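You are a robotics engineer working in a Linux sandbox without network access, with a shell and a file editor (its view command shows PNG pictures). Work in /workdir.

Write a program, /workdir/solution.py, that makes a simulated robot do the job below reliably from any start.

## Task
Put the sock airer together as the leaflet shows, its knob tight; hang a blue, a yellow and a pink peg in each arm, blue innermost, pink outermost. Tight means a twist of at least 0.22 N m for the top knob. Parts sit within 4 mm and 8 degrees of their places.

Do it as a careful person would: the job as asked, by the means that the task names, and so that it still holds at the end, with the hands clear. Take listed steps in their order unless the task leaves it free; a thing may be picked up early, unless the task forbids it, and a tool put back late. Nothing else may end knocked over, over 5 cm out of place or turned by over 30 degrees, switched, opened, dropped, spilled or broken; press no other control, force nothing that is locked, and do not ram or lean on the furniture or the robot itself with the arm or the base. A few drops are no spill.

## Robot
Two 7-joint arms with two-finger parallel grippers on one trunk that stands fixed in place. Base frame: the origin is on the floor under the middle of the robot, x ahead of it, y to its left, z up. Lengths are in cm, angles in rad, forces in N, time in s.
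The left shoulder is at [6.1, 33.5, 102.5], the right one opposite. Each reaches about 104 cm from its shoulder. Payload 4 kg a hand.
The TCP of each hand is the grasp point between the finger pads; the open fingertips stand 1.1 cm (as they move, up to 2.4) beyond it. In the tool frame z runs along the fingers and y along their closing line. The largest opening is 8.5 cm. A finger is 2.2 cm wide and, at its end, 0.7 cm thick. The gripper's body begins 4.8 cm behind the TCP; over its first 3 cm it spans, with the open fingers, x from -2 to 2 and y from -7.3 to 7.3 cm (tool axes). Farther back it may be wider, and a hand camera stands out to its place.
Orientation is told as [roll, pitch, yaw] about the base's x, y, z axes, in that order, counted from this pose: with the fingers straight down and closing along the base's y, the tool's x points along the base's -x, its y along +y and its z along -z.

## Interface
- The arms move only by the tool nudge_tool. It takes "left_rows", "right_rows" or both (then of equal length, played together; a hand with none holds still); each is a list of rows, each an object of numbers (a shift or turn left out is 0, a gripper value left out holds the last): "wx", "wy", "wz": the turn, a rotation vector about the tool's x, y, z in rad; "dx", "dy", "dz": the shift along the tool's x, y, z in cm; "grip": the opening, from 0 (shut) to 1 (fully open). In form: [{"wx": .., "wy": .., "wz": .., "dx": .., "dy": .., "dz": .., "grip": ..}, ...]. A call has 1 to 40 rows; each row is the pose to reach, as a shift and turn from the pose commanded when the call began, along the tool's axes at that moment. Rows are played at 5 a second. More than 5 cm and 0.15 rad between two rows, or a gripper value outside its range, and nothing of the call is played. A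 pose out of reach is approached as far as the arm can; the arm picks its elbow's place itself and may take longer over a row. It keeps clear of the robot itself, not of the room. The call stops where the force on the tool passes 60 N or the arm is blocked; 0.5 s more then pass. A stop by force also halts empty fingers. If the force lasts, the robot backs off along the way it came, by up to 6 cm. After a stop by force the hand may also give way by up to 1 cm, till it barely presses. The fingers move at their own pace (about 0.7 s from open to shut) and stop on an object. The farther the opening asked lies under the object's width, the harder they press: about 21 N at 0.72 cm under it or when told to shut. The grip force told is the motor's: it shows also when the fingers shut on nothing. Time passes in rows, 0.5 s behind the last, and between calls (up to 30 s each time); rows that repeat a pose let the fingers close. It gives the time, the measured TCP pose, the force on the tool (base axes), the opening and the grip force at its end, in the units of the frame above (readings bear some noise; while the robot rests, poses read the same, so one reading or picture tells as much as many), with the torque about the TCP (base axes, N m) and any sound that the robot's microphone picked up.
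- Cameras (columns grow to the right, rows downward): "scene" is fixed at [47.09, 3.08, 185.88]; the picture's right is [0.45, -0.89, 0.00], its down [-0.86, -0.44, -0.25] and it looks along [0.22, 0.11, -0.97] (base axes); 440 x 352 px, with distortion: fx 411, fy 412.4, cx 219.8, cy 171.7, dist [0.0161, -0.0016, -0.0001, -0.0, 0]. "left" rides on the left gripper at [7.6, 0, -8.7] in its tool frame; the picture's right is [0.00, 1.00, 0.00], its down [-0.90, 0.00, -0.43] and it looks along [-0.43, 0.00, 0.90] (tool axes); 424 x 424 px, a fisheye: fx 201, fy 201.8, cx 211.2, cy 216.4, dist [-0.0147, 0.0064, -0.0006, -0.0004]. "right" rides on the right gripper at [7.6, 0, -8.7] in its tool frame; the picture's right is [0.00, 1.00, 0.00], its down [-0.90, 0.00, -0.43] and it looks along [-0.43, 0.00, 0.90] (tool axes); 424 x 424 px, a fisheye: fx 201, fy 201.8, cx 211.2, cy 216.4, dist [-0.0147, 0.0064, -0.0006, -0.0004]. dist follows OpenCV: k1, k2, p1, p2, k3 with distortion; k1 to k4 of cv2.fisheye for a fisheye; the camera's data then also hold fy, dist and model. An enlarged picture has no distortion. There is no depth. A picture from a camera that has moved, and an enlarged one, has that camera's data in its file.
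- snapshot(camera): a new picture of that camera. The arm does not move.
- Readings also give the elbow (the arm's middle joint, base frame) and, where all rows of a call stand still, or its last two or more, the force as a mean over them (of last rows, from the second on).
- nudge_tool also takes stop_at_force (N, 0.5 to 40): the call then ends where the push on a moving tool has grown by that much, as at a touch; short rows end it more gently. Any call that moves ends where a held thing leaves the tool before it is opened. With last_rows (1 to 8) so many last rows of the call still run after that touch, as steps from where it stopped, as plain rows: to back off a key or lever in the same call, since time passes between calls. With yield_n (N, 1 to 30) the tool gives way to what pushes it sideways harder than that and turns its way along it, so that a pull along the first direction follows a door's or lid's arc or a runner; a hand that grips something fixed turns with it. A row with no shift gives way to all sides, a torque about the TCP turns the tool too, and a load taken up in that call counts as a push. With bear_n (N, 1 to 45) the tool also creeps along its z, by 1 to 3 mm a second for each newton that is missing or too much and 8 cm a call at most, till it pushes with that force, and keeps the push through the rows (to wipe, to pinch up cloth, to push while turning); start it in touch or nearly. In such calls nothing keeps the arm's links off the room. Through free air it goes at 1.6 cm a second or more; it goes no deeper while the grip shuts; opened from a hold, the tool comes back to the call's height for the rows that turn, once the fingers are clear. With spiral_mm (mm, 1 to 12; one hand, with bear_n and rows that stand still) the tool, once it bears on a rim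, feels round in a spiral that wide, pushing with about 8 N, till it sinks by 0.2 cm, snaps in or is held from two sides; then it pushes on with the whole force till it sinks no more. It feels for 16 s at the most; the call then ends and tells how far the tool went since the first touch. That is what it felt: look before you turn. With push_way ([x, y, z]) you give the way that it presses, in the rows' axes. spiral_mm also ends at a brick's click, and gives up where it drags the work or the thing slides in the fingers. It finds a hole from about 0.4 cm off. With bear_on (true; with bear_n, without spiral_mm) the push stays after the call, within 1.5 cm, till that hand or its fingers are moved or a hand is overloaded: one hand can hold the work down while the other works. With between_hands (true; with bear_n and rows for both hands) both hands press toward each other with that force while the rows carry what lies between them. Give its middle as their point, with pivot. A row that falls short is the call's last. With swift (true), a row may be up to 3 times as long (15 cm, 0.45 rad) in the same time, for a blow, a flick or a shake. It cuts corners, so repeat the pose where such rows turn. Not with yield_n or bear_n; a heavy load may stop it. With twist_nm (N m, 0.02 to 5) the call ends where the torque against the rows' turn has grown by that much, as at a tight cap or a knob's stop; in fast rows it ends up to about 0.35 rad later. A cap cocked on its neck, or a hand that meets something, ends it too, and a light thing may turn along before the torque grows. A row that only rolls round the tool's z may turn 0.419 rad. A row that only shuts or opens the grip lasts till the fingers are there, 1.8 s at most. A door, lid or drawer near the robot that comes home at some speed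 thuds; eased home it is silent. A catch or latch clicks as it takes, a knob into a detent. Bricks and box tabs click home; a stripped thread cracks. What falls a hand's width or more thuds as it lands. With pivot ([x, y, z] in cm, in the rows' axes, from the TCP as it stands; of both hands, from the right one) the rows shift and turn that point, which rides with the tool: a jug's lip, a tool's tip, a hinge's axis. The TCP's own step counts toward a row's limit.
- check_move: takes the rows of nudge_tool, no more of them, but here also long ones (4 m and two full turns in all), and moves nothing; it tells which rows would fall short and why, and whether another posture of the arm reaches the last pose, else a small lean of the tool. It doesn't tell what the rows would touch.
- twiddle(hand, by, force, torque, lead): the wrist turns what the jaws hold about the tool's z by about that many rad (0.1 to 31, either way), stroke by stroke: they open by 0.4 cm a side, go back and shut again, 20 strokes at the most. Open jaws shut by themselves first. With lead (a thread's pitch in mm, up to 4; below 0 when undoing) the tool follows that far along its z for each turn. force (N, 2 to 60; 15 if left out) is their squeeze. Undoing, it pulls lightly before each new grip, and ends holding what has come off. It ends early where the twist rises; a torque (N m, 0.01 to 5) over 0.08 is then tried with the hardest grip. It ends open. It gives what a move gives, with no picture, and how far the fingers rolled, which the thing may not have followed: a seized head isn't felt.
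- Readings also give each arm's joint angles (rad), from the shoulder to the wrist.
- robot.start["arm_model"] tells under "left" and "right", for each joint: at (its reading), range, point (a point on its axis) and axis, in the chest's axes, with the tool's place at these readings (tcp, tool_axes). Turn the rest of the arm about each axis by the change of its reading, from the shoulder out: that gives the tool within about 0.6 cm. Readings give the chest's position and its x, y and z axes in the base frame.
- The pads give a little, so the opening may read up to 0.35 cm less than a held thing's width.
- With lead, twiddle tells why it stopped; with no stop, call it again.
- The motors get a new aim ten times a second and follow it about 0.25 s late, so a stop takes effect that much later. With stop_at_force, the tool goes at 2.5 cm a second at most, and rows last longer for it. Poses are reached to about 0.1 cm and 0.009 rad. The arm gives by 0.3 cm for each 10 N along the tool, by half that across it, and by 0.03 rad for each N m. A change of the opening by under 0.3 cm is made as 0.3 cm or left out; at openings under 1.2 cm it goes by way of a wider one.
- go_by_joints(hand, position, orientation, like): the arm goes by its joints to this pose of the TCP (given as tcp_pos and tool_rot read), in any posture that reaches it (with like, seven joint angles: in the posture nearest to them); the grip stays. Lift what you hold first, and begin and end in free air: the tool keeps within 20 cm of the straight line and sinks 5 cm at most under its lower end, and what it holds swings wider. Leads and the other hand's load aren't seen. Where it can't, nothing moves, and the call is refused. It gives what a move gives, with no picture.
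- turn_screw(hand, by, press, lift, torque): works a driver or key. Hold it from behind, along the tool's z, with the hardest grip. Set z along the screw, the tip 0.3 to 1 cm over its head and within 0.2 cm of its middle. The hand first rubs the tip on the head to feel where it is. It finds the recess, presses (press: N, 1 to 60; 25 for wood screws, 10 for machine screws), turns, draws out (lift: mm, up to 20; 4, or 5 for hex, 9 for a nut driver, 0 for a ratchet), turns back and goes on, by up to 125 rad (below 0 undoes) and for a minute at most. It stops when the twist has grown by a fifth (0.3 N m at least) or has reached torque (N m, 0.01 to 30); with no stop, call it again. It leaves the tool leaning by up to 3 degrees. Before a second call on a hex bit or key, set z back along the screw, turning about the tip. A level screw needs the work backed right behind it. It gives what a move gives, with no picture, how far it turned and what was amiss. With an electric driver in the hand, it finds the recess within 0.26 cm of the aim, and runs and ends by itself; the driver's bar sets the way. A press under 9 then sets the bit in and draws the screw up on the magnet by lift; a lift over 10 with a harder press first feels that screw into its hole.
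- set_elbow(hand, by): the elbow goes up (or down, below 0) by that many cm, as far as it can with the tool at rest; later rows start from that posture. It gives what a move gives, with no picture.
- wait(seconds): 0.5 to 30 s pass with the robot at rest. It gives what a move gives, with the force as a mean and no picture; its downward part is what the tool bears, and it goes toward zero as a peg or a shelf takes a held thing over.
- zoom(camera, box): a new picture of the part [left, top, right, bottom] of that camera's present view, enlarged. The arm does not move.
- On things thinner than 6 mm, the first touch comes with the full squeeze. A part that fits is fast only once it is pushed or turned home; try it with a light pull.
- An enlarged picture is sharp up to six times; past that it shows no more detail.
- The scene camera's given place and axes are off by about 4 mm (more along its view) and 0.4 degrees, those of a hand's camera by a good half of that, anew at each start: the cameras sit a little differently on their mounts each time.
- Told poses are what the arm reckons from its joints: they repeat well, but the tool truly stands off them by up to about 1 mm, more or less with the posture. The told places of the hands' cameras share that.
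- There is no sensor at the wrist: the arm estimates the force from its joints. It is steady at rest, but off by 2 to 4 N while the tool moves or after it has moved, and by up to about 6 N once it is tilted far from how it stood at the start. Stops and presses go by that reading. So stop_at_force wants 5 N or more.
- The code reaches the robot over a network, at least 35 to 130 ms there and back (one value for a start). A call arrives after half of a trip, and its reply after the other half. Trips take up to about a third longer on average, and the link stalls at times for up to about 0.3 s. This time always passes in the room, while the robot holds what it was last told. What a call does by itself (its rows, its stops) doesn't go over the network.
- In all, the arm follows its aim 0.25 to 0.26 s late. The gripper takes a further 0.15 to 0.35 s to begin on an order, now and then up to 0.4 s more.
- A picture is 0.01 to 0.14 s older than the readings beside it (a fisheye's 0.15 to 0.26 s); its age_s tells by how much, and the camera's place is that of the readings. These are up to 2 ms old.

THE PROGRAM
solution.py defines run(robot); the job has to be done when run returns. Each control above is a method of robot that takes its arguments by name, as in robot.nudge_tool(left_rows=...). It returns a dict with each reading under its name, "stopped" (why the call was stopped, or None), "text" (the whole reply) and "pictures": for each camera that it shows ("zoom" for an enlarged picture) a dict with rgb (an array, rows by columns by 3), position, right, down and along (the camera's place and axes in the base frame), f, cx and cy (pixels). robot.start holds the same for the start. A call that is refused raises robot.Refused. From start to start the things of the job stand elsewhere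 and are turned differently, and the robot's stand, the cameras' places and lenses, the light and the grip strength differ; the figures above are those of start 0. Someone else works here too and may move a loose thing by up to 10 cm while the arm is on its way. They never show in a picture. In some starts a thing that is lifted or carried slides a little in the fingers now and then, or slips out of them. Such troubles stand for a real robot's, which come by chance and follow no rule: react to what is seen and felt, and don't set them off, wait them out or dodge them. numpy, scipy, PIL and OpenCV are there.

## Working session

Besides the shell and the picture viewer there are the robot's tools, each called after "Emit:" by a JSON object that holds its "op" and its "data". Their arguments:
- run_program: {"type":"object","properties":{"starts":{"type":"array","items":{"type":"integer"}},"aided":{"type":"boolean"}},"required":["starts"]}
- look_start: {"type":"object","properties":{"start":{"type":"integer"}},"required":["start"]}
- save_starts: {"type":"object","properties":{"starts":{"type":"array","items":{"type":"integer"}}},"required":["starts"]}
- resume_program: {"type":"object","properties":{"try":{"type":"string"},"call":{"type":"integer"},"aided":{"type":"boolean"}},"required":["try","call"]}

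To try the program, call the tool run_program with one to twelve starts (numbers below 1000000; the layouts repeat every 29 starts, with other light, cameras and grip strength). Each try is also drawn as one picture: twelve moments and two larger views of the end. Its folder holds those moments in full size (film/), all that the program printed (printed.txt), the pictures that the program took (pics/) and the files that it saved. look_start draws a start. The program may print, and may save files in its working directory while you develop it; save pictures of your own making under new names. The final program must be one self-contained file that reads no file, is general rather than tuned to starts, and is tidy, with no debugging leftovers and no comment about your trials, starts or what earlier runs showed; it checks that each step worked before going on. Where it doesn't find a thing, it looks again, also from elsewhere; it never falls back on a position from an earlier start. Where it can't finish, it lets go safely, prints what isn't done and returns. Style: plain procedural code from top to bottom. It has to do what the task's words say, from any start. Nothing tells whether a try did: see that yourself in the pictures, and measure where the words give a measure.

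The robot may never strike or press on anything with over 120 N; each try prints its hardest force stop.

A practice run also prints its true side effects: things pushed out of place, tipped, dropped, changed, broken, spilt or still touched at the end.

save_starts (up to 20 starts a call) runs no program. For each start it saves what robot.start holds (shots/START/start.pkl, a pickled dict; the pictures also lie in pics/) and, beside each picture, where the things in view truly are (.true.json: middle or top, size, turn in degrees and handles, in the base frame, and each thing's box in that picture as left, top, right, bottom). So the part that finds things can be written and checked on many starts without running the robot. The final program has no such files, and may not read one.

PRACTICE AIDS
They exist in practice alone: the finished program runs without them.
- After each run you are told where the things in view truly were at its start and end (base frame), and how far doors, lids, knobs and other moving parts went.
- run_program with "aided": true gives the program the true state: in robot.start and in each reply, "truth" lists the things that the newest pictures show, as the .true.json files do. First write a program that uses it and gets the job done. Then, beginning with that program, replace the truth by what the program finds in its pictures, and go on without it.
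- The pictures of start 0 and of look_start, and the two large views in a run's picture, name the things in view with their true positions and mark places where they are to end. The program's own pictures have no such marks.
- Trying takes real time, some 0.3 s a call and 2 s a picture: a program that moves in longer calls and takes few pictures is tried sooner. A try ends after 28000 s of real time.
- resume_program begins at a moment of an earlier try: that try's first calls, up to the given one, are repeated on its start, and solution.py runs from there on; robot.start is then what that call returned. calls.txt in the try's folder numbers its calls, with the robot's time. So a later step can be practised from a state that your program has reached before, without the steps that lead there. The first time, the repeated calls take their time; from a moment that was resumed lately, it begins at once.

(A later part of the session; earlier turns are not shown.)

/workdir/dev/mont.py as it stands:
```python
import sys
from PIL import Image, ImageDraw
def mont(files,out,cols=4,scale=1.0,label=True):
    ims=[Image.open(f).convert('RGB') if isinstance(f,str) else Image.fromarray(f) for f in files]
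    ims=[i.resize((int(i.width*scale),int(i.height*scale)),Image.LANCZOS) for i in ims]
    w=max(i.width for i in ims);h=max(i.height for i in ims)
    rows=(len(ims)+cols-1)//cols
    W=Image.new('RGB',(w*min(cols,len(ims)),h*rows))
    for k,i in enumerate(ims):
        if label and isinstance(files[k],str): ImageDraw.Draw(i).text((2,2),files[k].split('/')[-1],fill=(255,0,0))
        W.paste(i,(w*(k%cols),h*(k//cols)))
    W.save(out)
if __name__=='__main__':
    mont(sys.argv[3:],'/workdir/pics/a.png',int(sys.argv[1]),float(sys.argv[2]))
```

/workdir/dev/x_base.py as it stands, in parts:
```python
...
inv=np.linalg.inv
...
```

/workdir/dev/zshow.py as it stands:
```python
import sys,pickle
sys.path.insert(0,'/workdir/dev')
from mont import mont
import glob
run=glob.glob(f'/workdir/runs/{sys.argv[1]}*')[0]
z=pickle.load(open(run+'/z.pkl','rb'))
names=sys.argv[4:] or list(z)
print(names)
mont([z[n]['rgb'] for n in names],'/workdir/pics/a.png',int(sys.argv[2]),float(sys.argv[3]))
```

Emit:
{"op": "resume_program", "data": {"try": "007_start1", "call": 83, "aided": true}}

```text
start 1: the program ran to its end; ended at 313 s after 70 calls; force stops 0; side effects: none; picture: runs/008_start1/film.png
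truly, at the start (base frame, cm): airer foot middle [78.5, 14.6, 74.6], turned -59.0 degrees; square post middle [83.0, 41.6, 81.8], turned -80.0 degrees; square hub middle [80.3, -11.8, 74.0], turned -82.0 degrees; slotted arm middle [66.7, 46.5, 74.7], turned -80.0 degrees; slotted arm middle [74.1, 45.3, 74.7], turned 85.0 degrees; slotted arm middle [65.0, -14.4, 74.7], turned -92.0 degrees; slotted arm middle [70.5, -14.6, 74.7], turned -92.0 degrees; pink airer peg middle [57.9, 52.7, 75.9], turned -80.0 degrees; blue airer peg middle [58.7, 48.6, 75.9], turned -80.0 degrees; yellow airer peg middle [59.4, 44.4, 75.9], turned -80.0 degrees; yellow airer peg middle [60.2, 40.3, 75.9], turned -80.0 degrees; pink airer peg middle [60.9, 36.2, 75.9], turned -80.0 degrees; blue airer peg middle [61.7, 32.0, 75.9], turned -80.0 degrees; yellow airer peg middle [57.8, -6.3, 75.9], turned -92.0 degrees; pink airer peg middle [57.6, -10.5, 75.9], turned -92.0 degrees; blue airer peg middle [57.4, -14.7, 75.9], turned -92.0 degrees
truly, at the end (base frame, cm): airer foot middle [61.2, 10.4, 74.6], turned -37.0 degrees; square post middle [61.2, 10.4, 83.1], turned -37.0 degrees; square hub middle [61.2, 10.4, 88.8], turned -37.0 degrees; slotted arm middle [66.0, 21.9, 73.4], turned -61.0 degrees; slotted arm middle [66.0, 16.9, 89.2], turned 53.0 degrees; slotted arm middle [56.4, 4.0, 89.2], turned -127.0 degrees; slotted arm middle [62.0, -13.2, 73.8], turned -92.0 degrees; pink airer peg middle [57.9, 52.7, 75.9], turned -80.0 degrees; blue airer peg middle [58.7, 48.6, 75.9], turned -80.0 degrees; yellow airer peg middle [59.4, 44.4, 75.9], turned -80.0 degrees; yellow airer peg middle [60.2, 40.3, 75.9], turned -80.0 degrees; pink airer peg middle [60.9, 36.2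, 75.9], turned -80.0 degrees; blue airer peg middle [61.7, 32.0, 75.9], turned -80.0 degrees; yellow airer peg middle [57.8, -6.3, 75.9], turned -92.0 degrees; pink airer peg middle [57.7, -10.5, 75.9], turned -92.0 degrees; blue airer peg middle [57.5, -14.7, 75.9], turned -92.0 degrees
-3.84  2.82] [ 0.14  -0.033 -0.169] real 2.7  t 280.7 p [57.19, 41.16, 100.82] [-0.136, 0.045, -3.139] F [0.1, 0.0, 0.3] M [-0.01, 0.04, 0.02] op 4.0 0.0 q [-0.169, 0.492, -0.145, 1.347, 0.211, 1.262, -0.021] None []
TRUE [('slotted arm', [66.0, 21.9, 73.4], -61.0, 180), ('slotted arm', [65.7, 15.6, 89.2], 45.0, 1), ('slotted arm', [54.4, 4.3, 89.2], -135.0, 1), ('slotted arm', [62.0, -13.2, 73.8], -92.0, 72)]
grip 7.00 t 282.2 p [62.81, 7.06, 92.84] [0.005, 0.175, -0.787] F [-1.9, 0.0, 0.6] M [-0.08, -0.1, -0.01] op 7.01 0.1 q [0.534, 1.283, -0.398, 0.021, 0.216, 1.874, 1.761] None []
err [-11.97  34.08  10.13] [-0.198  0.074  2.289] real 1.0  t 283.3 p [63.28, 7.59, 92.13] [0.011, 0.181, -0.843] F [-3.2, -0.6, -0.4] M [0.05, -0.33, -0.05] op 7.01 0.0 q [0.534, 1.293, -0.4, 0.021, 0.211, 1.848, 1.707] None []
[ 76.991 -30.839  74.   ]
err [-13.49  38.76  15.81] [-0.203  0.07   2.29 ] real 1.7  t 284.7 p [63.5, 7.92, 91.31] [0.016, 0.179, -0.841] F [-1.5, -2.1, 9.2] M [-0.33, 0.21, -0.01] op 7.12 3.1 q [0.536, 1.306, -0.398, 0.017, 0.209, 1.834, 1.707] None []
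grip 0.00 t 286.3 p [63.69, 7.25, 92.56] [0.024, 0.18, -0.841] F [-8.5, -12.8, 24.8] M [-0.35, 0.06, 0.19] op 0.0 17.0 q [0.524, 1.279, -0.396, 0.038, 0.204, 1.833, 1.712] None []
err [-7.63 39.   13.24] [-0.206  0.06   2.289] real 2.8  t 287.8 p [63.36, 8.16, 92.24] [0.024, 0.18, -0.84] F [-3.3, 0.2, 2.4] M [-0.1, -0.39, -0.02] op 0.0 21.5 q [0.539, 1.292, -0.394, 0.021, 0.204, 1.836, 1.703] stopped in row 1 (right hand): the held thing left the tool; the commanded pose is now the measured one []
grip 7.00 t 299.5 p [71.01, -30.82, 75.5] [0.0, 0.347, -3.14] F [-2.5, 0.1, -0.1] M [-0.06, -0.27, 0.12] op 7.01 0.1 q [0.119, 0.922, 0.141, 1.492, -0.253, 0.394, 0.168] None []
grip 0.00 t 303.1 p [71.03, -30.8, 75.72] [0.002, 0.0, -3.138] F [-0.7, 1.2, -0.1] M [-0.11, 0.09, -0.05] op 0.0 21.7 q [0.075, 1.096, 0.106, 0.974, -0.106, 1.077, 0.026] None []
TRUE [('square post', [61.2, 10.4, 83.1], -37.0, 0)]
TRUE [('square hub', [61.2, 10.4, 88.8], -37.0, 0)]
err [-0.21 -0.7  -0.09] [-0.    -0.006 -0.007] real 4.0 over t 308.0 p [60.99, 9.7, 95.51] [0.004, 0.004, -2.363] F [-2.2, -0.7, 0.7] M [0.07, -0.12, -0.01] op 0.0 21.4 q [0.66, 1.23, -0.038, 0.019, 0.04, 1.887, 0.119] None []
err [ 0.72 -1.97  1.24] [ 0.138 -0.034 -0.166] real 4.4 side t 312.8 p [58.72, 30.03, 84.24] [-0.262, 1.346, 1.407] F [-1.5, -0.6, 0.2] M [0.35, 0.31, 0.27] op 4.0 0.1 q [-0.962, 1.492, -0.995, 1.332, -0.241, 1.131, 2.121] None []
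```

```bash
cd /workdir; ls runs; cat runs/008*/printed.txt | head -9| cut -c1-320; python3 dev/zshow.py 008 5 0.8
```

```text
003_start0
004_start0
005_start0
006_start1
007_start1
008_start1
dict_keys(['stopped', 'text', 'clock', 'left_tcp_pos', 'left_tool_rot', 'left_force', 'left_wrist_torque', 'left_opening', 'left_gripper_force', 'left_joint angles', 'left_elbow', 'right_tcp_pos', 'right_tool_rot', 'right_force', 'right_wrist_torque', 'right_opening', 'right_gripper_force', 'right_joint angles', 'right
grip 7.00 t 162.4 p [54.89, -25.01, 97.99] [0.0, -0.002, -2.969] F [-0.6, 1.3, -0.3] M [-0.31, 0.05, 0.18] op 7.01 0.0 q [0.145, 0.494, -0.024, 1.419, 0.01, 1.229, 0.003] None []
[ 75.764 -26.51   74.   ]
err [-0.18 -0.02 -0.1 ] [ 0.     0.007 -0.006] real 1.8  t 165.2 p [75.58, -26.53, 81.9] [0.0, 0.342, 3.136] F [-1.2, -0.5, 0.9] M [-0.01, -0.03, 0.2] op 7.01 0.1 q [0.134, 0.911, 0.052, 1.239, -0.003, 0.651, -0.112] None []
[ 75.245 -26.491  74.   ]
err [-0.22 -0.04 -0.08] [ 0.     0.007 -0.006] real 1.5  t 167.4 p [75.03, -26.53, 75.42] [0.0, 0.342, 3.136] F [-1.3, 0.7, -0.2] M [-0.12, -0.11, 0.12] op 7.01 0.1 q [0.136, 0.997, 0.052, 1.293, -0.005, 0.511, -0.115] None []
grip 0.00 t 169.4 p [75.04, -26.54, 75.45] [0.0, 0.342, 3.136] F [-1.3, 0.7, -0.2] M [-0.12, -0.12, 0.11] op 4.19 26.9 q [0.136, 0.997, 0.052, 1.293, -0.005, 0.511, -0.115] None []
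err [-0.2  -0.04 -0.09] [ 0.     0.    -0.006] real 3.1  t 184.8 p [75.05, -26.53, 75.46] [0.0, 0.349, 3.136] F [-1.1, 0.4, 1.1] M [-0.11, 0.02, 0.0] op 4.19 26.8 q [0.164, 0.993, 0.11, 1.306, -0.101, 0.499, -0.045] None []
grip 7.00 t 186.3 p [75.05, -26.52, 75.42] [0.0, 0.349, 3.136] F [-2.3, 0.4, 0.8] M [-0.09, -0.16, -0.01] op 7.01 0.0 q [0.166, 0.995, 0.11, 1.304, -0.101, 0.503, -0.045] None []
['k0', 'k1', 'k2', 'k_side', 'k_under', 'k1b', 'k4', 'knob_over_side', 'knob_over']
```

View /workdir/pics/a.png

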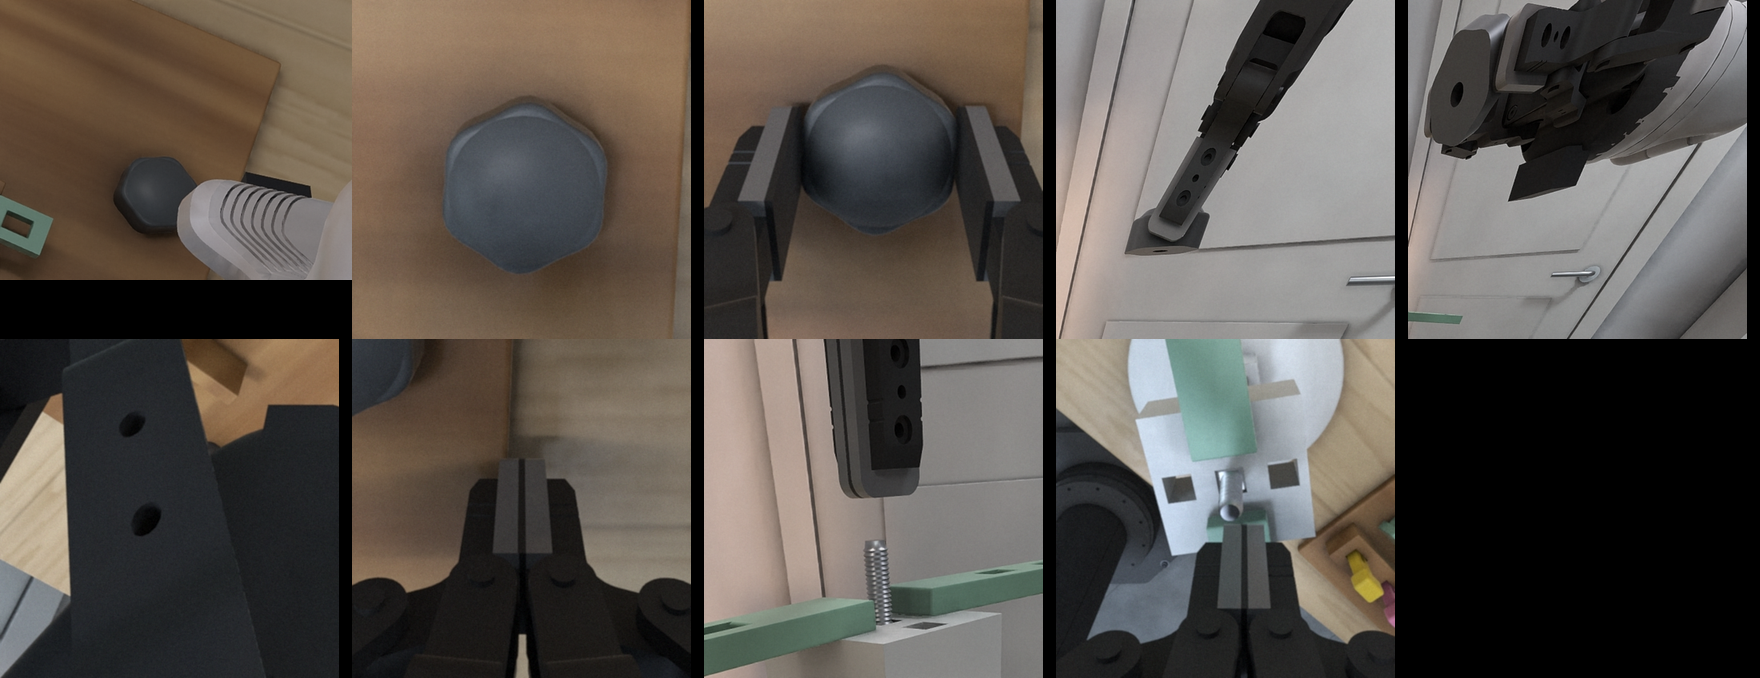

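```bash
cd /workdir; head -1 runs/008*/printed.txt | cut -c300-; cat runs/008*/printed.txt | sed -n 10,36p | sed -e 's/ M \[[^]]*\]//' -e 's/real [0-9.]*//' | cut -c1-330; sed -n 84,100p runs/008*/calls.txt | tr '\n' ';'
```

```text
joint angles', 'right_elbow', 'chest position', 'chest axes', '3.19 times; it has an f, cx and cy of its own', 'truth', 'pictures', 'arm_model'])
err [-0.19 -0.05 -0.1 ] [-0.001  0.002 -0.004]   t 187.9 p [75.06, -26.54, 91.9] [0.001, 0.347, 3.138] F [-1.4, 1.0, 0.6] op 7.01 0.0 q [0.173, 0.778, 0.131, 1.166, -0.075, 0.857, -0.059] None []
grip 4.00 t 189.3 p [75.08, -26.56, 91.9] [0.0, 0.349, 3.138] F [-1.8, 1.2, 0.9] op 3.97 0.1 q [0.173, 0.778, 0.131, 1.166, -0.075, 0.855, -0.059] None []
err [0.06 0.04 0.08] [ 0.002 -0.001 -0.004]  back t 193.4 p [55.06, 45.04, 100.08] [-0.002, 0.0, 2.789] F [-0.6, 0.1, 0.8] op 4.03 0.0 q [-0.421, 0.522, -0.3, 1.332, 0.154, 1.309, 0.471] None []
TRUE [('square hub', [59.9, 9.8, 88.8], -45.0, 2)]
grip 0.00 t 202.4 p [73.78, 41.34, 77.56] [0.0, -0.004, 1.485] F [0.3, 0.0, 0.2] op 2.21 26.8 q [-0.258, 1.208, -0.461, 0.737, 0.454, 1.265, 1.597] None []
err [0.05 0.01 0.52] [-0.001  0.001 -0.   ]  arm in t 217.8 p [62.85, 12.71, 92.17] [0.0, 0.002, 0.785] F [-0.1, 0.4, 1.4] op 2.21 26.2 q [0.037, 0.913, -0.747, 1.031, 0.578, 1.388, 1.684] stopped in row 19 (left hand): the force on the tool changed by as much as was asked; the commanded pose now lies on the row's line, as far a
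grip 4.00 t 219.0 p [62.74, 12.68, 92.2] [0.0, 0.002, 0.785] F [-0.4, 0.2, 0.4] op 4.0 0.0 q [0.037, 0.911, -0.749, 1.035, 0.576, 1.384, 1.681] None []
cmd off [ 0.11  0.03 -0.03]
TRUE [('square hub', [60.1, 10.0, 88.8], -45.0, 0)]
grip 0.00 t 234.7 p [70.5, -10.74, 77.82] [0.002, 0.175, -1.613] F [-4.5, 0.9, 6.7] op 0.0 17.3 q [0.147, 1.136, -0.309, 0.871, 0.127, 1.101, 1.201] None []
err [  7.51 -17.83 -12.94] [ 0.    0.   -0.83]   t 235.8 p [70.51, -10.73, 84.21] [0.0, 0.175, -1.615] F [-2.5, 0.7, -0.9] op 0.0 21.0 q [0.148, 1.066, -0.318, 0.812, 0.119, 1.229, 1.192] stopped in row 3 (right hand): the held thing left the tool; the commanded pose is now the measured one []
err [-0.04 -0.   -0.02] [ 0.003 -0.002 -0.002]  arm in t 251.1 p [62.96, 7.1, 91.63] [0.004, 0.175, -0.787] F [-2.1, 0.4, -0.6] op 0.0 20.5 q [0.515, 1.257, -0.403, 0.127, 0.215, 1.799, 1.751] None []
grip 4.00 t 252.6 p [62.94, 7.1, 91.61] [0.004, 0.175, -0.787] F [-2.1, 0.5, -0.5] op 4.0 0.0 q [0.515, 1.257, -0.403, 0.129, 0.215, 1.798, 1.751] None []
cmd off [0.05 0.   0.04]
err [ 7.81 27.06 -5.18] [0.174 0.05  0.956]   t 255.0 p [62.81, 7.06, 92.82] [0.004, 0.174, -0.786] F [-2.3, -1.4, -0.3] op 4.0 0.0 q [0.534, 1.283, -0.398, 0.021, 0.216, 1.874, 1.761] None []
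TRUE [('square hub', [60.0, 10.0, 88.8], -45.0, 0)]
grip 0.00 t 262.7 p [66.15, 50.32, 77.7] [0.004, 0.0, -1.4] F [-0.8, -0.4, 3.7] op 2.21 26.2 q [-0.194, 1.011, 0.197, 1.112, -0.194, 1.033, -1.344] None []
err [2.13 3.01 1.06] [-0.141  0.019  0.161]   t 269.8 p [59.23, 15.91, 98.21] [0.12, 0.077, 2.522] F [23.2, 40.4, 12.6] op 2.21 26.7 q [0.003, 0.665, -0.442, 1.19, 0.138, 1.293, 0.234] None []
err [2.29 3.14 0.99] [-0.142  0.027  0.163]  arm in t 274.3 p [59.39, 16.04, 92.64] [0.126, 0.071, 2.524] F [26.6, 41.8, 10.8] op 2.21 27.3 q [-0.003, 0.721, -0.435, 1.278, 0.154, 1.162, 0.234] None []
grip 4.00 t 275.6 p [59.41, 16.08, 92.63] [0.122, 0.068, 2.524] F [26.4, 41.8, 10.1] op 4.0 0.1 q [0.0, 0.723, -0.433, 1.274, 0.157, 1.168, 0.232] None [('heard', 'thud')]
cmd off [-2.3  -3.18 -0.97]
err [ 2.19 -3.84  2.82] [ 0.14  -0.033 -0.169]   t 280.7 p [57.19, 41.16, 100.82] [-0.136, 0.045, -3.139] F [0.1, 0.0, 0.3] op 4.0 0.0 q [-0.169, 0.492, -0.145, 1.347, 0.211, 1.262, -0.021] None []
TRUE [('slotted arm', [66.0, 21.9, 73.4], -61.0, 180), ('slotted arm', [65.7, 15.6, 89.2], 45.0, 1), ('slotted arm', [54.4, 4.3, 89.2], -135.0, 1), ('slotted arm', [62.0, -13.2, 73.8], -92.0, 72)]
grip 7.00 t 282.2 p [62.81, 7.06, 92.84] [0.005, 0.175, -0.787] F [-1.9, 0.0, 0.6] op 7.01 0.1 q [0.534, 1.283, -0.398, 0.021, 0.216, 1.874, 1.761] None []
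err [-11.97  34.08  10.13] [-0.198  0.074  2.289]   t 283.3 p [63.28, 7.59, 92.13] [0.011, 0.181, -0.843] F [-3.2, -0.6, -0.4] op 7.01 0.0 q [0.534, 1.293, -0.4, 0.021, 0.211, 1.848, 1.707] None []
[ 76.991 -30.839  74.   ]
err [-13.49  38.76  15.81] [-0.203  0.07   2.29 ]   t 284.7 p [63.5, 7.92, 91.31] [0.016, 0.179, -0.841] F [-1.5, -2.1, 9.2] op 7.12 3.1 q [0.536, 1.306, -0.398, 0.017, 0.209, 1.834, 1.707] None []
84 158.2 s wait;85 158.3 s snapshot;86 158.4 s snapshot;87 158.6 s snapshot;88 161.0 s nudge_tool;89 162.4 s nudge_tool;90 162.6 s zoom;91 165.2 s nudge_tool;92 165.4 s zoom;93 167.4 s nudge_tool;94 169.4 s nudge_tool;95 169.5 s zoom;96 173.5 s nudge_tool;97 173.7 s zoom;98 177.3 s nudge_tool;99 177.4 s zoom;100 182.4 s nudge_tool;
```

```bash
cd /workdir; mkdir -p src; cat > src/00_head.py <<'E'
"""Builds the sock airer: post, hub, four arms, knob, then the blue, yellow and pink pegs.

Parts are found by colour in the scene camera and measured by fitting their edges in the
hand cameras. Lengths are in cm; a pose is a 4 x 4 matrix in the base frame.
"""
import itertools

import cv2
import numpy as np
from scipy.spatial.transform import Rotation

HANDS = ("left", "right")
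OTHER = {"left": "right", "right": "left"}
X, Y, Z = np.eye(3)
DOWN = np.diag([-1.0, 1.0, -1.0])
DEG = np.pi / 180

# What is known of the robot and of the things on the table.
state = {}


class Setback(Exception):
    """A step did not work; the caller looks again and tries anew."""


# ---------------------------------------------------------------- geometry

def unit(v):
    v = np.asarray(v, float)
    return v / (np.linalg.norm(v, axis=-1, keepdims=True) + 1e-12)


def length(v):
    return np.linalg.norm(v, axis=-1)


def turn(vector):
    return cv2.Rodrigues(np.asarray(vector, float))[0]


def turn_vector(rotation):
    return Rotation.from_matrix(rotation).as_rotvec()


def turn_onto(a, b):
    """The shortest turn, as a vector, that takes direction a to direction b."""
    axis = np.cross(a, b)
    return unit(axis) * np.arctan2(length(axis), a @ b)


def pose(position=(0, 0, 0), rotation=np.eye(3)):
    result = np.eye(4)
    result[:3, :3] = rotation
    result[:3, 3] = position
    return result


def spin(angle):
    return pose(rotation=turn(Z * angle))


def inverse(poses):
    return np.linalg.inv(poses)


def shifted(poses, offset):
    result = np.array(poses)
    result[..., :3, 3] += offset
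    return result


def apply(frame, points):
    return np.asarray(points, float) @ frame[:3, :3].T + frame[:3, 3]


def blend(a, b, share):
    rotation = a[:3, :3] @ turn(share * turn_vector(a[:3, :3].T @ b[:3, :3]))
    return pose(a[:3, 3] + share * (b[:3, 3] - a[:3, 3]), rotation)


def apart(a, b):
    """Distance and angle between two poses."""
    cosine = (np.trace(a[:3, :3].T @ b[:3, :3]) - 1) / 2
    return length(a[:3, 3] - b[:3, 3]), np.arccos(np.clip(cosine, -1, 1))


def boxes(*spans):
    """Boxes from (x0, x1, y0, y1, z0, z1); each is a row of middle, half sizes and axes."""
    spans = np.array(spans, float).reshape(-1, 3, 2)
    half = np.abs(spans[..., 1] - spans[..., 0]) / 2
    return np.c_[spans.mean(2), half, np.tile(np.eye(3).ravel(), (len(spans), 1))]


def placed(frame, solids):
    axes = solids[:, 6:].reshape(-1, 3, 3) @ frame[:3, :3].T
    return np.c_[apply(frame, solids[:, :3]), solids[:, 3:6], axes.reshape(-1, 9)]


def corners(solids):
    signs = np.array(list(itertools.product((-1, 1), repeat=3)))
    return solids[:, None, :3] + (signs * solids[:, None, 3:6]) @ solids[:, 6:].reshape(-1, 3, 3)


def clearance(first, second, enough=4.0):
    """The least gap between two sets of boxes, by separating axes; below 0 where they overlap."""
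    if not len(first) or not len(second):
        return enough
    offsets = first[:, None, :3] - second[None, :, :3]
    local = np.einsum("jak,ijk->ija", second[:, 6:].reshape(-1, 3, 3), offsets)
    rough = length(np.maximum(np.abs(local) - second[:, 3:6], 0)) - length(first[:, None, 3:6])
    i, j = np.nonzero(rough < enough)
    if not len(i):
        return enough
    a, b = first[i, 6:].reshape(-1, 3, 3), second[j, 6:].reshape(-1, 3, 3)
    crossed = unit(np.cross(a[:, :, None], b[:, None]).reshape(-1, 9, 3))
    axes = np.concatenate([a, b, crossed], 1)
    gaps = np.abs(axes @ offsets[i, j, :, None])
    gaps -= np.abs(axes @ a.transpose(0, 2, 1)) @ first[i, 3:6, None]
    gaps -= np.abs(axes @ b.transpose(0, 2, 1)) @ second[j, 3:6, None]
    return min(gaps.max(1).min(), enough)


def hidden(points, eye, solids):
    """Which of the points have a box between them and the eye."""
    if not len(solids) or not len(points):
        return np.zeros(len(points), bool)
    axes = solids[:, 6:].reshape(-1, 3, 3).transpose(0, 2, 1)
    start = (points[None] - solids[:, None, :3]) @ axes
    way = (eye - points)[None] @ axes + 1e-9
    reach = solids[:, None, 3:6] / np.abs(way)
    enter = (-start / way - reach).max(2)
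    leave = (-start / way + reach).min(2)
    return ((enter < leave) & (leave > 0) & (enter < 1)).any(0)


E
cat > dev/lib.py <<'E'
import glob,pickle,sys,time,json
import numpy as np
np.set_printoptions(precision=3,suppress=True,linewidth=170)
for _f in sorted(glob.glob('/workdir/src/[0-9]*.py')):
    exec(compile(open(_f).read(),_f,'exec'))
sys.path.insert(0,'/workdir/dev')
from mont import mont
def zp(n): return pickle.load(open(glob.glob(f'/workdir/runs/{n}*')[0]+'/z.pkl','rb'))
E
python3 - <<'E'
import sys; sys.path.insert(0,'dev')
from lib import *
from PIL import Image, ImageDraw
z7,z8,z4=zp('007'),zp('008'),zp('004')
def crop(p,box,s):
    im=Image.fromarray((255*(p['rgb']/255.)**.7).astype('u1')).crop(box); im=im.resize((im.width*s,im.height*s),Image.BICUBIC); return np.array(im)
mont([crop(z7['tenon'],(110,220,250,370),4),crop(z7['post_top'],(140,190,280,340),4),crop(z7['post_bottom'],(150,200,290,350),4),crop(z8['k_side'],(60,200,200,350),4),crop(z8['k_under'],(0,20,140,170),4),crop(z4['peg_side'],(130,200,270,350),4)],'pics/a.png',3,.8)
E
```

```text
(no output)
```

View /workdir/pics/a.png

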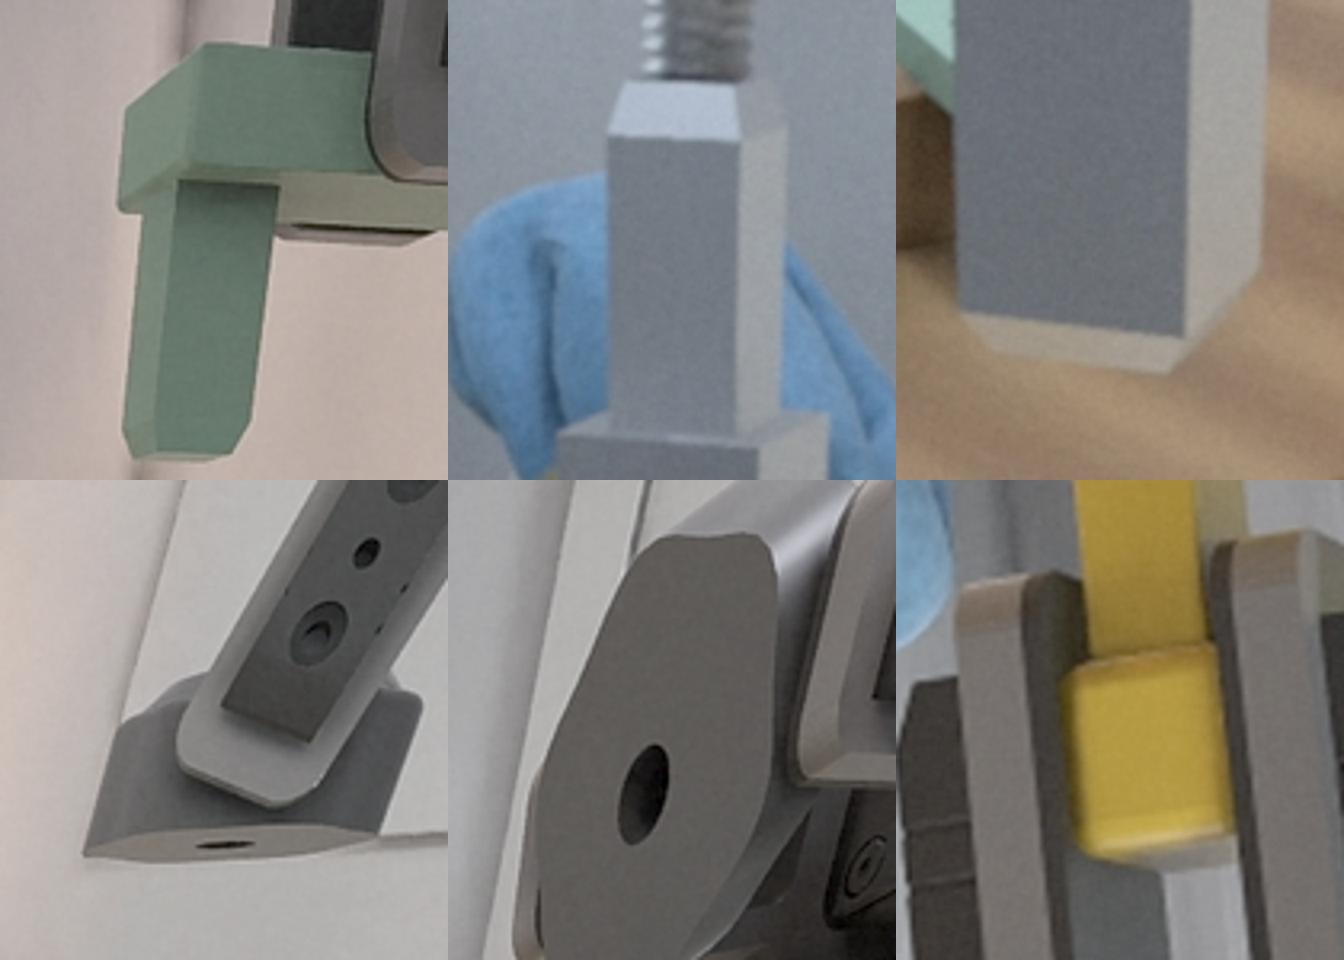

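```bash
cd /workdir; cat > src/10_models.py <<'E'
# ---------------------------------------------------------------- shapes of the parts

def rectangle(half_x, half_y, z, x=0.0, y=0.0):
    return np.array([(1, -1, 0), (1, 1, 0), (-1, 1, 0), (-1, -1, 0)]) * (half_x, half_y, 0) + (x, y, z)


def circle(radius, z, count=24, lobes=0.0):
    angles = (np.arange(count) + 0.5) * 2 * np.pi / count
    radii = radius + lobes * np.cos(6 * angles)
    return np.c_[radii * np.cos(angles), radii * np.sin(angles), np.full(count, z)]


def edge(start, end, face_a, face_b, rounding):
    """Samples of one edge; each is a row of point, direction, both faces' normals and rounding."""
    size = length(end - start)
    count = max(int(round(4.5 * size ** 0.65)), 1) if size > 0.6 else 1
    points = start + (end - start) * ((np.arange(count) + 0.8) / (count + 0.6))[:, None]
    return np.c_[points, np.tile(np.r_[unit(end - start), face_a, face_b, rounding], (count, 1))]


def loft(rings, rounding=0.0, ribs=True, skip=()):
    """The edges of a body that joins the rings, lowest first, less the rings in skip."""
    rings = np.array(rings)
    nexts = np.roll(rings, -1, 1)
    walls = unit(np.cross(nexts[:-1] - rings[:-1], rings[1:] - rings[:-1]))
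    faces = np.concatenate([[walls[0] * 0 - Z], walls, [walls[0] * 0 + Z]])
    edges = []
    for level, corner in np.ndindex(rings.shape[:2]):
        here = rings[level, corner]
        if level not in skip:
            edges.append(edge(here, nexts[level, corner], *faces[level:level + 2, corner], rounding))
        if ribs and level < len(walls):
            sides = walls[level, corner - 1], walls[level, corner]
            edges.append(edge(here, rings[level + 1, corner], *sides, rounding))
    return np.concatenate(edges)


def rim(ring, face):
    """The edges of a hole's mouth."""
    return np.concatenate([edge(a, b, face, unit(np.cross(Z, b - a)), 0.0)
                           for a, b in zip(ring, np.roll(ring, -1, 0))])


def block(half_x, half_y, low, high, rounding=0.0, x=0.0, y=0.0, skip=()):
    rings = [rectangle(half_x - rounding, half_y - rounding, z, x, y) for z in (low + rounding, high - rounding)]
    return loft(rings, rounding, skip=skip)


E
cat > src/20_fit.py <<'E'
# ---------------------------------------------------------------- measuring in pictures

def project(view, points):
    local = (points - view["pose"][:3, 3]) @ view["pose"][:3, :3]
    return local[..., :2] / np.maximum(local[..., 2:], 0.1) * view["f"] + view["centre"]


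def sample(image, pixels):
    pixels = pixels.astype(np.float32)
    return cv2.remap(image, pixels[..., 0], pixels[..., 1], cv2.INTER_LINEAR, borderMode=cv2.BORDER_REPLICATE)


def in_picture(view, pixels, margin=2):
    return ((pixels > margin) & (pixels < np.array(view["rgb"].shape[1::-1]) - 1 - margin)).all(-1)


def visible_edges(model, where, view):
    """Edge samples that the view shows: points on the part, pixels, outward normals, outline flags."""
    eye = apply(inverse(where), view["pose"][:3, 3])
    points, along, face_a, face_b, rounding = np.split(model["edges"], [3, 6, 9, 12], 1)
    sight = unit(eye - points)
    facing = np.sort(np.c_[(face_a * sight).sum(1), (face_b * sight).sum(1)], 1)
    outline = facing[:, 0] < 0
    outward = unit(np.cross(along, sight))
    outward *= np.where((outward * (face_a + face_b)).sum(1, keepdims=True) < 0, -1, 1)
    points = points + rounding * np.where(outline[:, None], outward, unit(face_a + face_b))
    keep = (facing[:, 1] > 0) & (outline | (rounding[:, 0] < 0.11) & (facing[:, 0] > 0.12))
    keep &= length(np.cross(along, sight)) > 0.1
    pixels = project(view, apply(where, points))
    keep &= in_picture(view, pixels)
    keep[keep] = ~hidden(points[keep], eye, model["core"])
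    keep[keep] = ~hidden(apply(where, points[keep]), view["pose"][:3, 3], view["blockers"])
    points, pixels = points[keep], pixels[keep]
    tangent = unit(project(view, apply(where, points + 0.01 * along[keep])) - pixels)
    normals = np.c_[-tangent[:, 1], tangent[:, 0]]
    beyond = project(view, apply(where, points + 0.01 * outward[keep])) - pixels
    return points, pixels, normals * np.sign((normals * beyond).sum(1, keepdims=True)), outline[keep]


def nearest_edges(image, pixels, normals, reach):
    """For each pixel, how far along its normal the likeliest image edge lies, and its strength."""
    step = 0.5 if reach < 5 else 1.0
    offsets = np.arange(-reach - 2, reach + 2.1, step)
    line = pixels[:, None] + offsets[:, None] * normals[:, None]
    aside = np.c_[-normals[:, 1], normals[:, 0]][:, None]
    profile = sum(sample(image, line + k * aside) for k in (-2, 0, 2)) / 3
    slope = length(profile[:, 2:] - profile[:, :-2]) / (2 * step)
    left, peak, right = slope[:, :-2], slope[:, 1:-1], slope[:, 2:]
    strength = peak ** 2 / (peak ** 2 + 9) * ((peak >= left) & (peak > right))
    liking = strength * np.sqrt(peak) * np.exp(-(1.5 * offsets[2:-2] / reach) ** 2)
    best = np.arange(len(pixels)), liking.argmax(1)
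    between = (right - left)[best] / (2 * np.maximum((2 * peak - left - right)[best], 1e-3))
    return offsets[2:-2][best[1]] + step * np.clip(between, -1, 1), strength[best]


def nudged(where, change):
    return where @ pose(change[:3], turn(change[3:]))


def fit(model, start, views, slack, reaches=(10, 6, 4, 2.5, 2), expected=None):
    """Moves the model onto the edges in the views; gives its pose and the share of edges found.

    slack tells how far it may be from the expected pose: three shifts and three turns in its own axes.
    """
    where = start
    expected = start if expected is None else expected
    firmness = np.diag(1 / np.square(slack))
    support = 0.0
    for reach in reaches:
        rows, offsets, strengths = [], [], []
        for view in views:
            points, pixels, normals, _ = visible_edges(model, where, view)
            if len(points) < 8:
                continue
            slopes = [project(view, apply(where, points + 0.001 * axis)) - pixels for axis in np.eye(3)]
            by_shift = np.stack([(slope * normals).sum(1) for slope in slopes], 1) * 1000
            rows.append(np.c_[by_shift, np.cross(points, by_shift)])
            offset, strength = nearest_edges(view["rgb"], pixels, normals, reach)
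            offsets.append(offset)
            strengths.append(strength)
        if not rows:
            return where, 0.0
        rows, offsets, strengths = map(np.concatenate, (rows, offsets, strengths))
        back = inverse(where) @ expected
        pull = firmness @ np.r_[back[:3, 3], turn_vector(back[:3, :3])]
        change = np.zeros(6)
        for scale in (0.8, 0.4, 0.25, 0.25):
            weights = strengths / (1 + ((offsets - rows @ change) / (scale * reach)) ** 2) ** 2 * 2 / reach
            change = np.linalg.solve((rows.T * weights) @ rows + firmness, (rows.T * weights) @ offsets + pull)
        where = nudged(where, change)
        support = np.mean(strengths * np.exp(-((offsets - rows @ change) / 1.5) ** 2))
    return where, support


E
cat >> dev/lib.py <<'E'
def asview(p):
    return dict(rgb=cv2.GaussianBlur(p['rgb'].astype('f4'),(0,0),0.8),raw=p['rgb'],pose=pose(p['position'],Rotation.from_matrix(np.array([p['right'],p['down'],p['along']]).T).as_matrix()),f=p['f'],centre=np.array([p['cx'],p['cy']]),blockers=np.zeros((0,15)))
def draw(view,items,s=2,gamma=0.8):
    im=cv2.resize((255*(np.clip(view.get('raw',view['rgb']),0,255)/255.)**gamma).astype('u1'),None,fx=s,fy=s,interpolation=cv2.INTER_CUBIC)
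    for k,(model,T) in enumerate(items):
        _,px,n,o=visible_edges(model,T,view)
        for u,oo in zip(px,o): cv2.circle(im,tuple(np.round(((u+.5)*s-.5)*16).astype(int)),int(9*s),[(255,0,0),(0,0,255),(0,255,255)][k%3],-1,cv2.LINE_AA,4)
    return im
def tpose(t): return pose(t['centre'],turn(Z*t['yaw']*DEG))
E
cat > dev/dims.py <<'E'
from lib import *
def core(b,s=.09):
    b=b.copy(); b[:,3:6]-=s; return b
def arm(d):
    e=[block(6.8,1.1,-d['t']/2,d['t']/2,d['r'])]
    e+=[rim(rectangle(d['sl']/2,d['sw']/2,s*d['t']/2,x),s*Z) for x in (d['s0'],d['s0']+3.5,d['s0']+7) for s in (-1,1)]
    z=-d['t']/2-d['tl']; h=d['tw']/2
    e+=[loft([rectangle(h-d['c'],h-d['c'],z,d['tx']),rectangle(h,h,z+d['ch'],d['tx']),rectangle(h,h,-d['t']/2,d['tx'])],skip=(2,))]
    return dict(edges=np.concatenate(e),core=core(boxes((-6.8,6.8,-1.1,1.1,-.4,.4),(-6.6,-5.6,-.5,.5,-2.4,0)),.04))
def hub(d):
    e=[block(2.8,2.8,-d['h']/2,d['h']/2)]+[rim(rectangle(h,h,s*d['h']/2,x,y),s*Z) for s in(-1,1) for x,y,h in [(0,0,d['c']/2),(d['p'],0,d['o']/2),(-d['p'],0,d['o']/2),(0,d['p'],d['o']/2),(0,-d['p'],d['o']/2)]]
    return dict(edges=np.concatenate(e),core=core(boxes((-2.8,2.8,-2.8,2.8,-1.1,1.1)),.04))
def post(d):
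    e=[loft([rectangle(.8-d['c'],.8-d['c'],0),rectangle(.8,.8,d['ch']),rectangle(.8,.8,13.5)]),loft([rectangle(d['w']/2,d['w']/2,13.5),rectangle(d['w']/2,d['w']/2,d['z1']),rectangle(d['w2']/2,d['w2']/2,d['z2'])],skip=(0,)),
      loft([rectangle(.001,.001,d['z2']+.1),rectangle(.001,.001,d['top']-.15)],d['r'],skip=(0,1)),loft([circle(d['r'],d['top']-.1,12),circle(d['r2'],d['top'],12)],ribs=False,skip=(0,))]
    return dict(edges=np.concatenate(e),core=core(boxes((-.8,.8,-.8,.8,0.2,13.5),(-.5,.5,-.5,.5,13,15.3),(-.32,.32,-.32,.32,15,17.8)),.04))
def foot(d):
    e=[block(d['b']/2,d['b']/2,2.2,5.2,d['br'],skip=(0,)),rim(rectangle(d['h']/2,d['h']/2,5.2),Z),loft([circle(7.5-d['r'],d['r'],96),circle(7.5-d['r'],d['t']-d['r'],96)],d['r'],ribs=False)]
    return dict(edges=np.concatenate(e),core=core(boxes((-1.6,1.6,-1.6,1.6,0,5.2)),.04))
def peg(d):
    e=[block(1,.7,-d['h'],0,d['r']),loft([rectangle(d['tip']/2,d['t']/2,-d['l']),rectangle(d['w']/2,d['t']/2,-d['l']+d['tl']),rectangle(d['w']/2,d['t']/2,-d['h'])],skip=(1,2))]
    return dict(edges=np.concatenate(e),core=core(boxes((-1,1,-.7,.7,-1.6,0),(-.7,.7,-.45,.45,-5,0))))
def knob(d):
    a=(np.arange(72)+.5)*2*np.pi/72; r=d['r']+d['l']*np.cos(6*a)+d['l2']*np.cos(12*a)+d['l3']*np.cos(18*a)
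    ring=lambda z,i:np.c_[(r-i)*np.cos(a),(r-i)*np.sin(a),a*0+z]
    e=[loft([ring(0,0),ring(1,0)],ribs=False,skip=(1,)),loft([ring(0,.15),ring(d['h']-.15,.15)],.15,skip=(0,))]
    return dict(edges=np.concatenate(e),core=boxes((-1.3,1.3,-1.9,1.9,0.1,d['h'])))
def joint(make,d,free,groups,slack=[2,2,2,.2,.2,.2]):
    d=dict(d); Ts=[]
    for T,vs in groups:
        rng=np.random.default_rng(0)
        Ts.append(max((fit(make(d),nudged(T,np.r_[rng.normal(size=3)*.2,0,0,rng.normal()*.03]),vs,slack,(25,15,10,6,4,2.5,2)) for k in range(14)),key=lambda r:r[1])[0])
    for it in range(8):
        m=make(d); A=[];b=[];w=[]; n=len(groups)
        for g,(T,(_,vs)) in enumerate(zip(Ts,groups)):
            for v in vs:
                P,px,nr,_=visible_edges(m,T,v); off,st=nearest_edges(v['rgb'],px,nr,6 if it<4 else 2.5)
                J=np.zeros((len(P),6*n+len(free)))
                s=np.stack([((project(v,apply(T,P+.001*a))-px)*nr).sum(1) for a in np.eye(3)],1)*1000
                J[:,6*g:6*g+6]=np.c_[s,np.cross(P,s)]
                for k,f in enumerate(free):
                    P2,px2,_,_=visible_edges(make({**d,f:d[f]+1e-4}),T,v)
                    dd=px2[None]-px[:,None]; j=length(dd).argmin(1); dd=dd[np.arange(len(px)),j]
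                    J[:,6*n+k]=np.where(length(dd)<.05,(dd*nr).sum(1)*1e4,0)
                A.append(J);b.append(off);w.append(st/(1+(off/(3 if it<4 else 1))**2))
        A,b,w=map(np.concatenate,(A,b,w)); H=(A.T*w)@A+np.diag([1]*(6*n)+[100]*len(free)); x=np.linalg.solve(H,(A.T*w)@b)
        Ts=[nudged(T,x[6*g:6*g+6]) for g,T in enumerate(Ts)]
        for k,f in enumerate(free): d[f]+=x[6*n+k]
    sd=np.sqrt(np.diag(np.linalg.inv(H)))[6*n:]
    print(make.__name__,{f:'%.3f(%.3f)'%(d[f],s) for f,s in zip(free,sd)})
    out=[]
    for T,(_,vs) in zip(Ts,groups):
        T,s=fit(make(d),T,vs,slack,(2,2)); print('  ',T[:3,3],Rotation.from_matrix(T[:3,:3]).as_euler('xyz',degrees=True).round(2),'%.2f'%s); out+=[draw(v,[(make(d),T)],1) for v in vs]
    return out
z3,z4,z7,z8=zp('003'),zp('004'),zp('007'),zp('008')
P=lambda c,y:pose(c,turn(Z*y*DEG)); V=lambda z,n:[asview(z[n])]
o=[]
o+=joint(hub,dict(h=2.2,c=1.03,o=1.07,p=1.9),'hcop',[(P([78.1,-11.7,74],-5),V(z4,'hub')),(P([80.3,-11.8,74],-82),V(z7,'hub')),(P([78.4,-11.8,74],-5),V(z3,'hub')),(P([78.4,-11.8,74],-5),V(z3,'all'))])[:1]
d=dict(t=.8,r=.04,sl=1.5,sw=1,s0=-1.8,tl=2,tw=1,c=.12,ch=.25,tx=-6.1)
o+=joint(arm,d,list(d),[(P([65,-14.4,75.7],-92),V(z7,'arm')),(P([54.3,4.3,96.3],-135),V(z7,'tenon')+V(z7,'arm_side')),(P([67.5,47.7,75.7],-87),V(z3,'hand2')),(P([54.3,4.3,92.3],-135),V(z7,'arm_over'))])[:2]
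d=dict(c=.15,ch=.3,w=1,z1=15.3,z2=15.7,w2=.75,top=17.9,r=.37,r2=.3)
o+=joint(post,d,list(d),[(P([60.1,10,74.2],-45),V(z7,'post_top')),(P([60.1,10,83.4],-45),V(z7,'post_bottom')),(P([83.2,40.8,72.9],-87),V(z4,'post_top')+V(z4,'post_all')),(P([60.1,10,74.2],-45),V(z7,'post_top2'))],[2,2,2,.02,.02,.1])
d=dict(b=3.2,br=.08,h=1.64,r=.4,t=1.8)
o+=joint(foot,d,list(d),[(P([72,19.1,72],10),V(z4,'socket')+V(z4,'foot')),(P([72,19.1,72],10),V(z4,'socket2')+V(z4,'foot2')),(P([60.1,10,72],-45),V(z7,'socket')+V(z7,'foot'))])[1:4]
d=dict(h=1.6,r=.2,tip=1.1,t=.9,w=1.4,l=6,tl=1)
o+=joint(peg,d,['h','r','tip','t','w','tl'],[(P([60.4,42.5,78.9],-87),V(z4,'peg_rack')),(P([60.4,42.5,78.9],-87),V(z4,'peg_rack2')),(P([60.45,42.6,89.7],-87),V(z4,'peg_hand')),(P([60,15,94.6],-90),V(z4,'peg_side')),(P([60,15,94.7],0),V(z4,'peg_front'))],[2,2,2,.02,.02,.1])
d=dict(r=2.17,l=.1,l2=0.02,l3=0,h=1.7)
o+=joint(knob,d,['l','l2','l3','h'],[(P([75.25,-26.5,72.9],0),V(z8,'k1')),(P([75.2,-26.5,72.9],0),V(z8,'k2')),(P([52.1,-5,95.4],10),V(z8,'k_side'))],[2,2,2,.02,.02,.1])
mont(o,'pics/a.png',5,.9)
E
PYTHONPATH=dev python3 dev/dims.py
```

```text
Traceback (most recent call last):
  File "/workdir/dev/dims.py", line 1, in <module>
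    from lib import *
  File "/workdir/dev/lib.py", line 5, in <module>
    exec(compile(open(_f).read(),_f,'exec'))
    ~~~~^^^^^^^^^^^^^^^^^^^^^^^^^^^^^^^^^^^^
  File "/workdir/src/00_head.py", line 8, in <module>
    import cv2
ModuleNotFoundError: No module named 'cv2'
```

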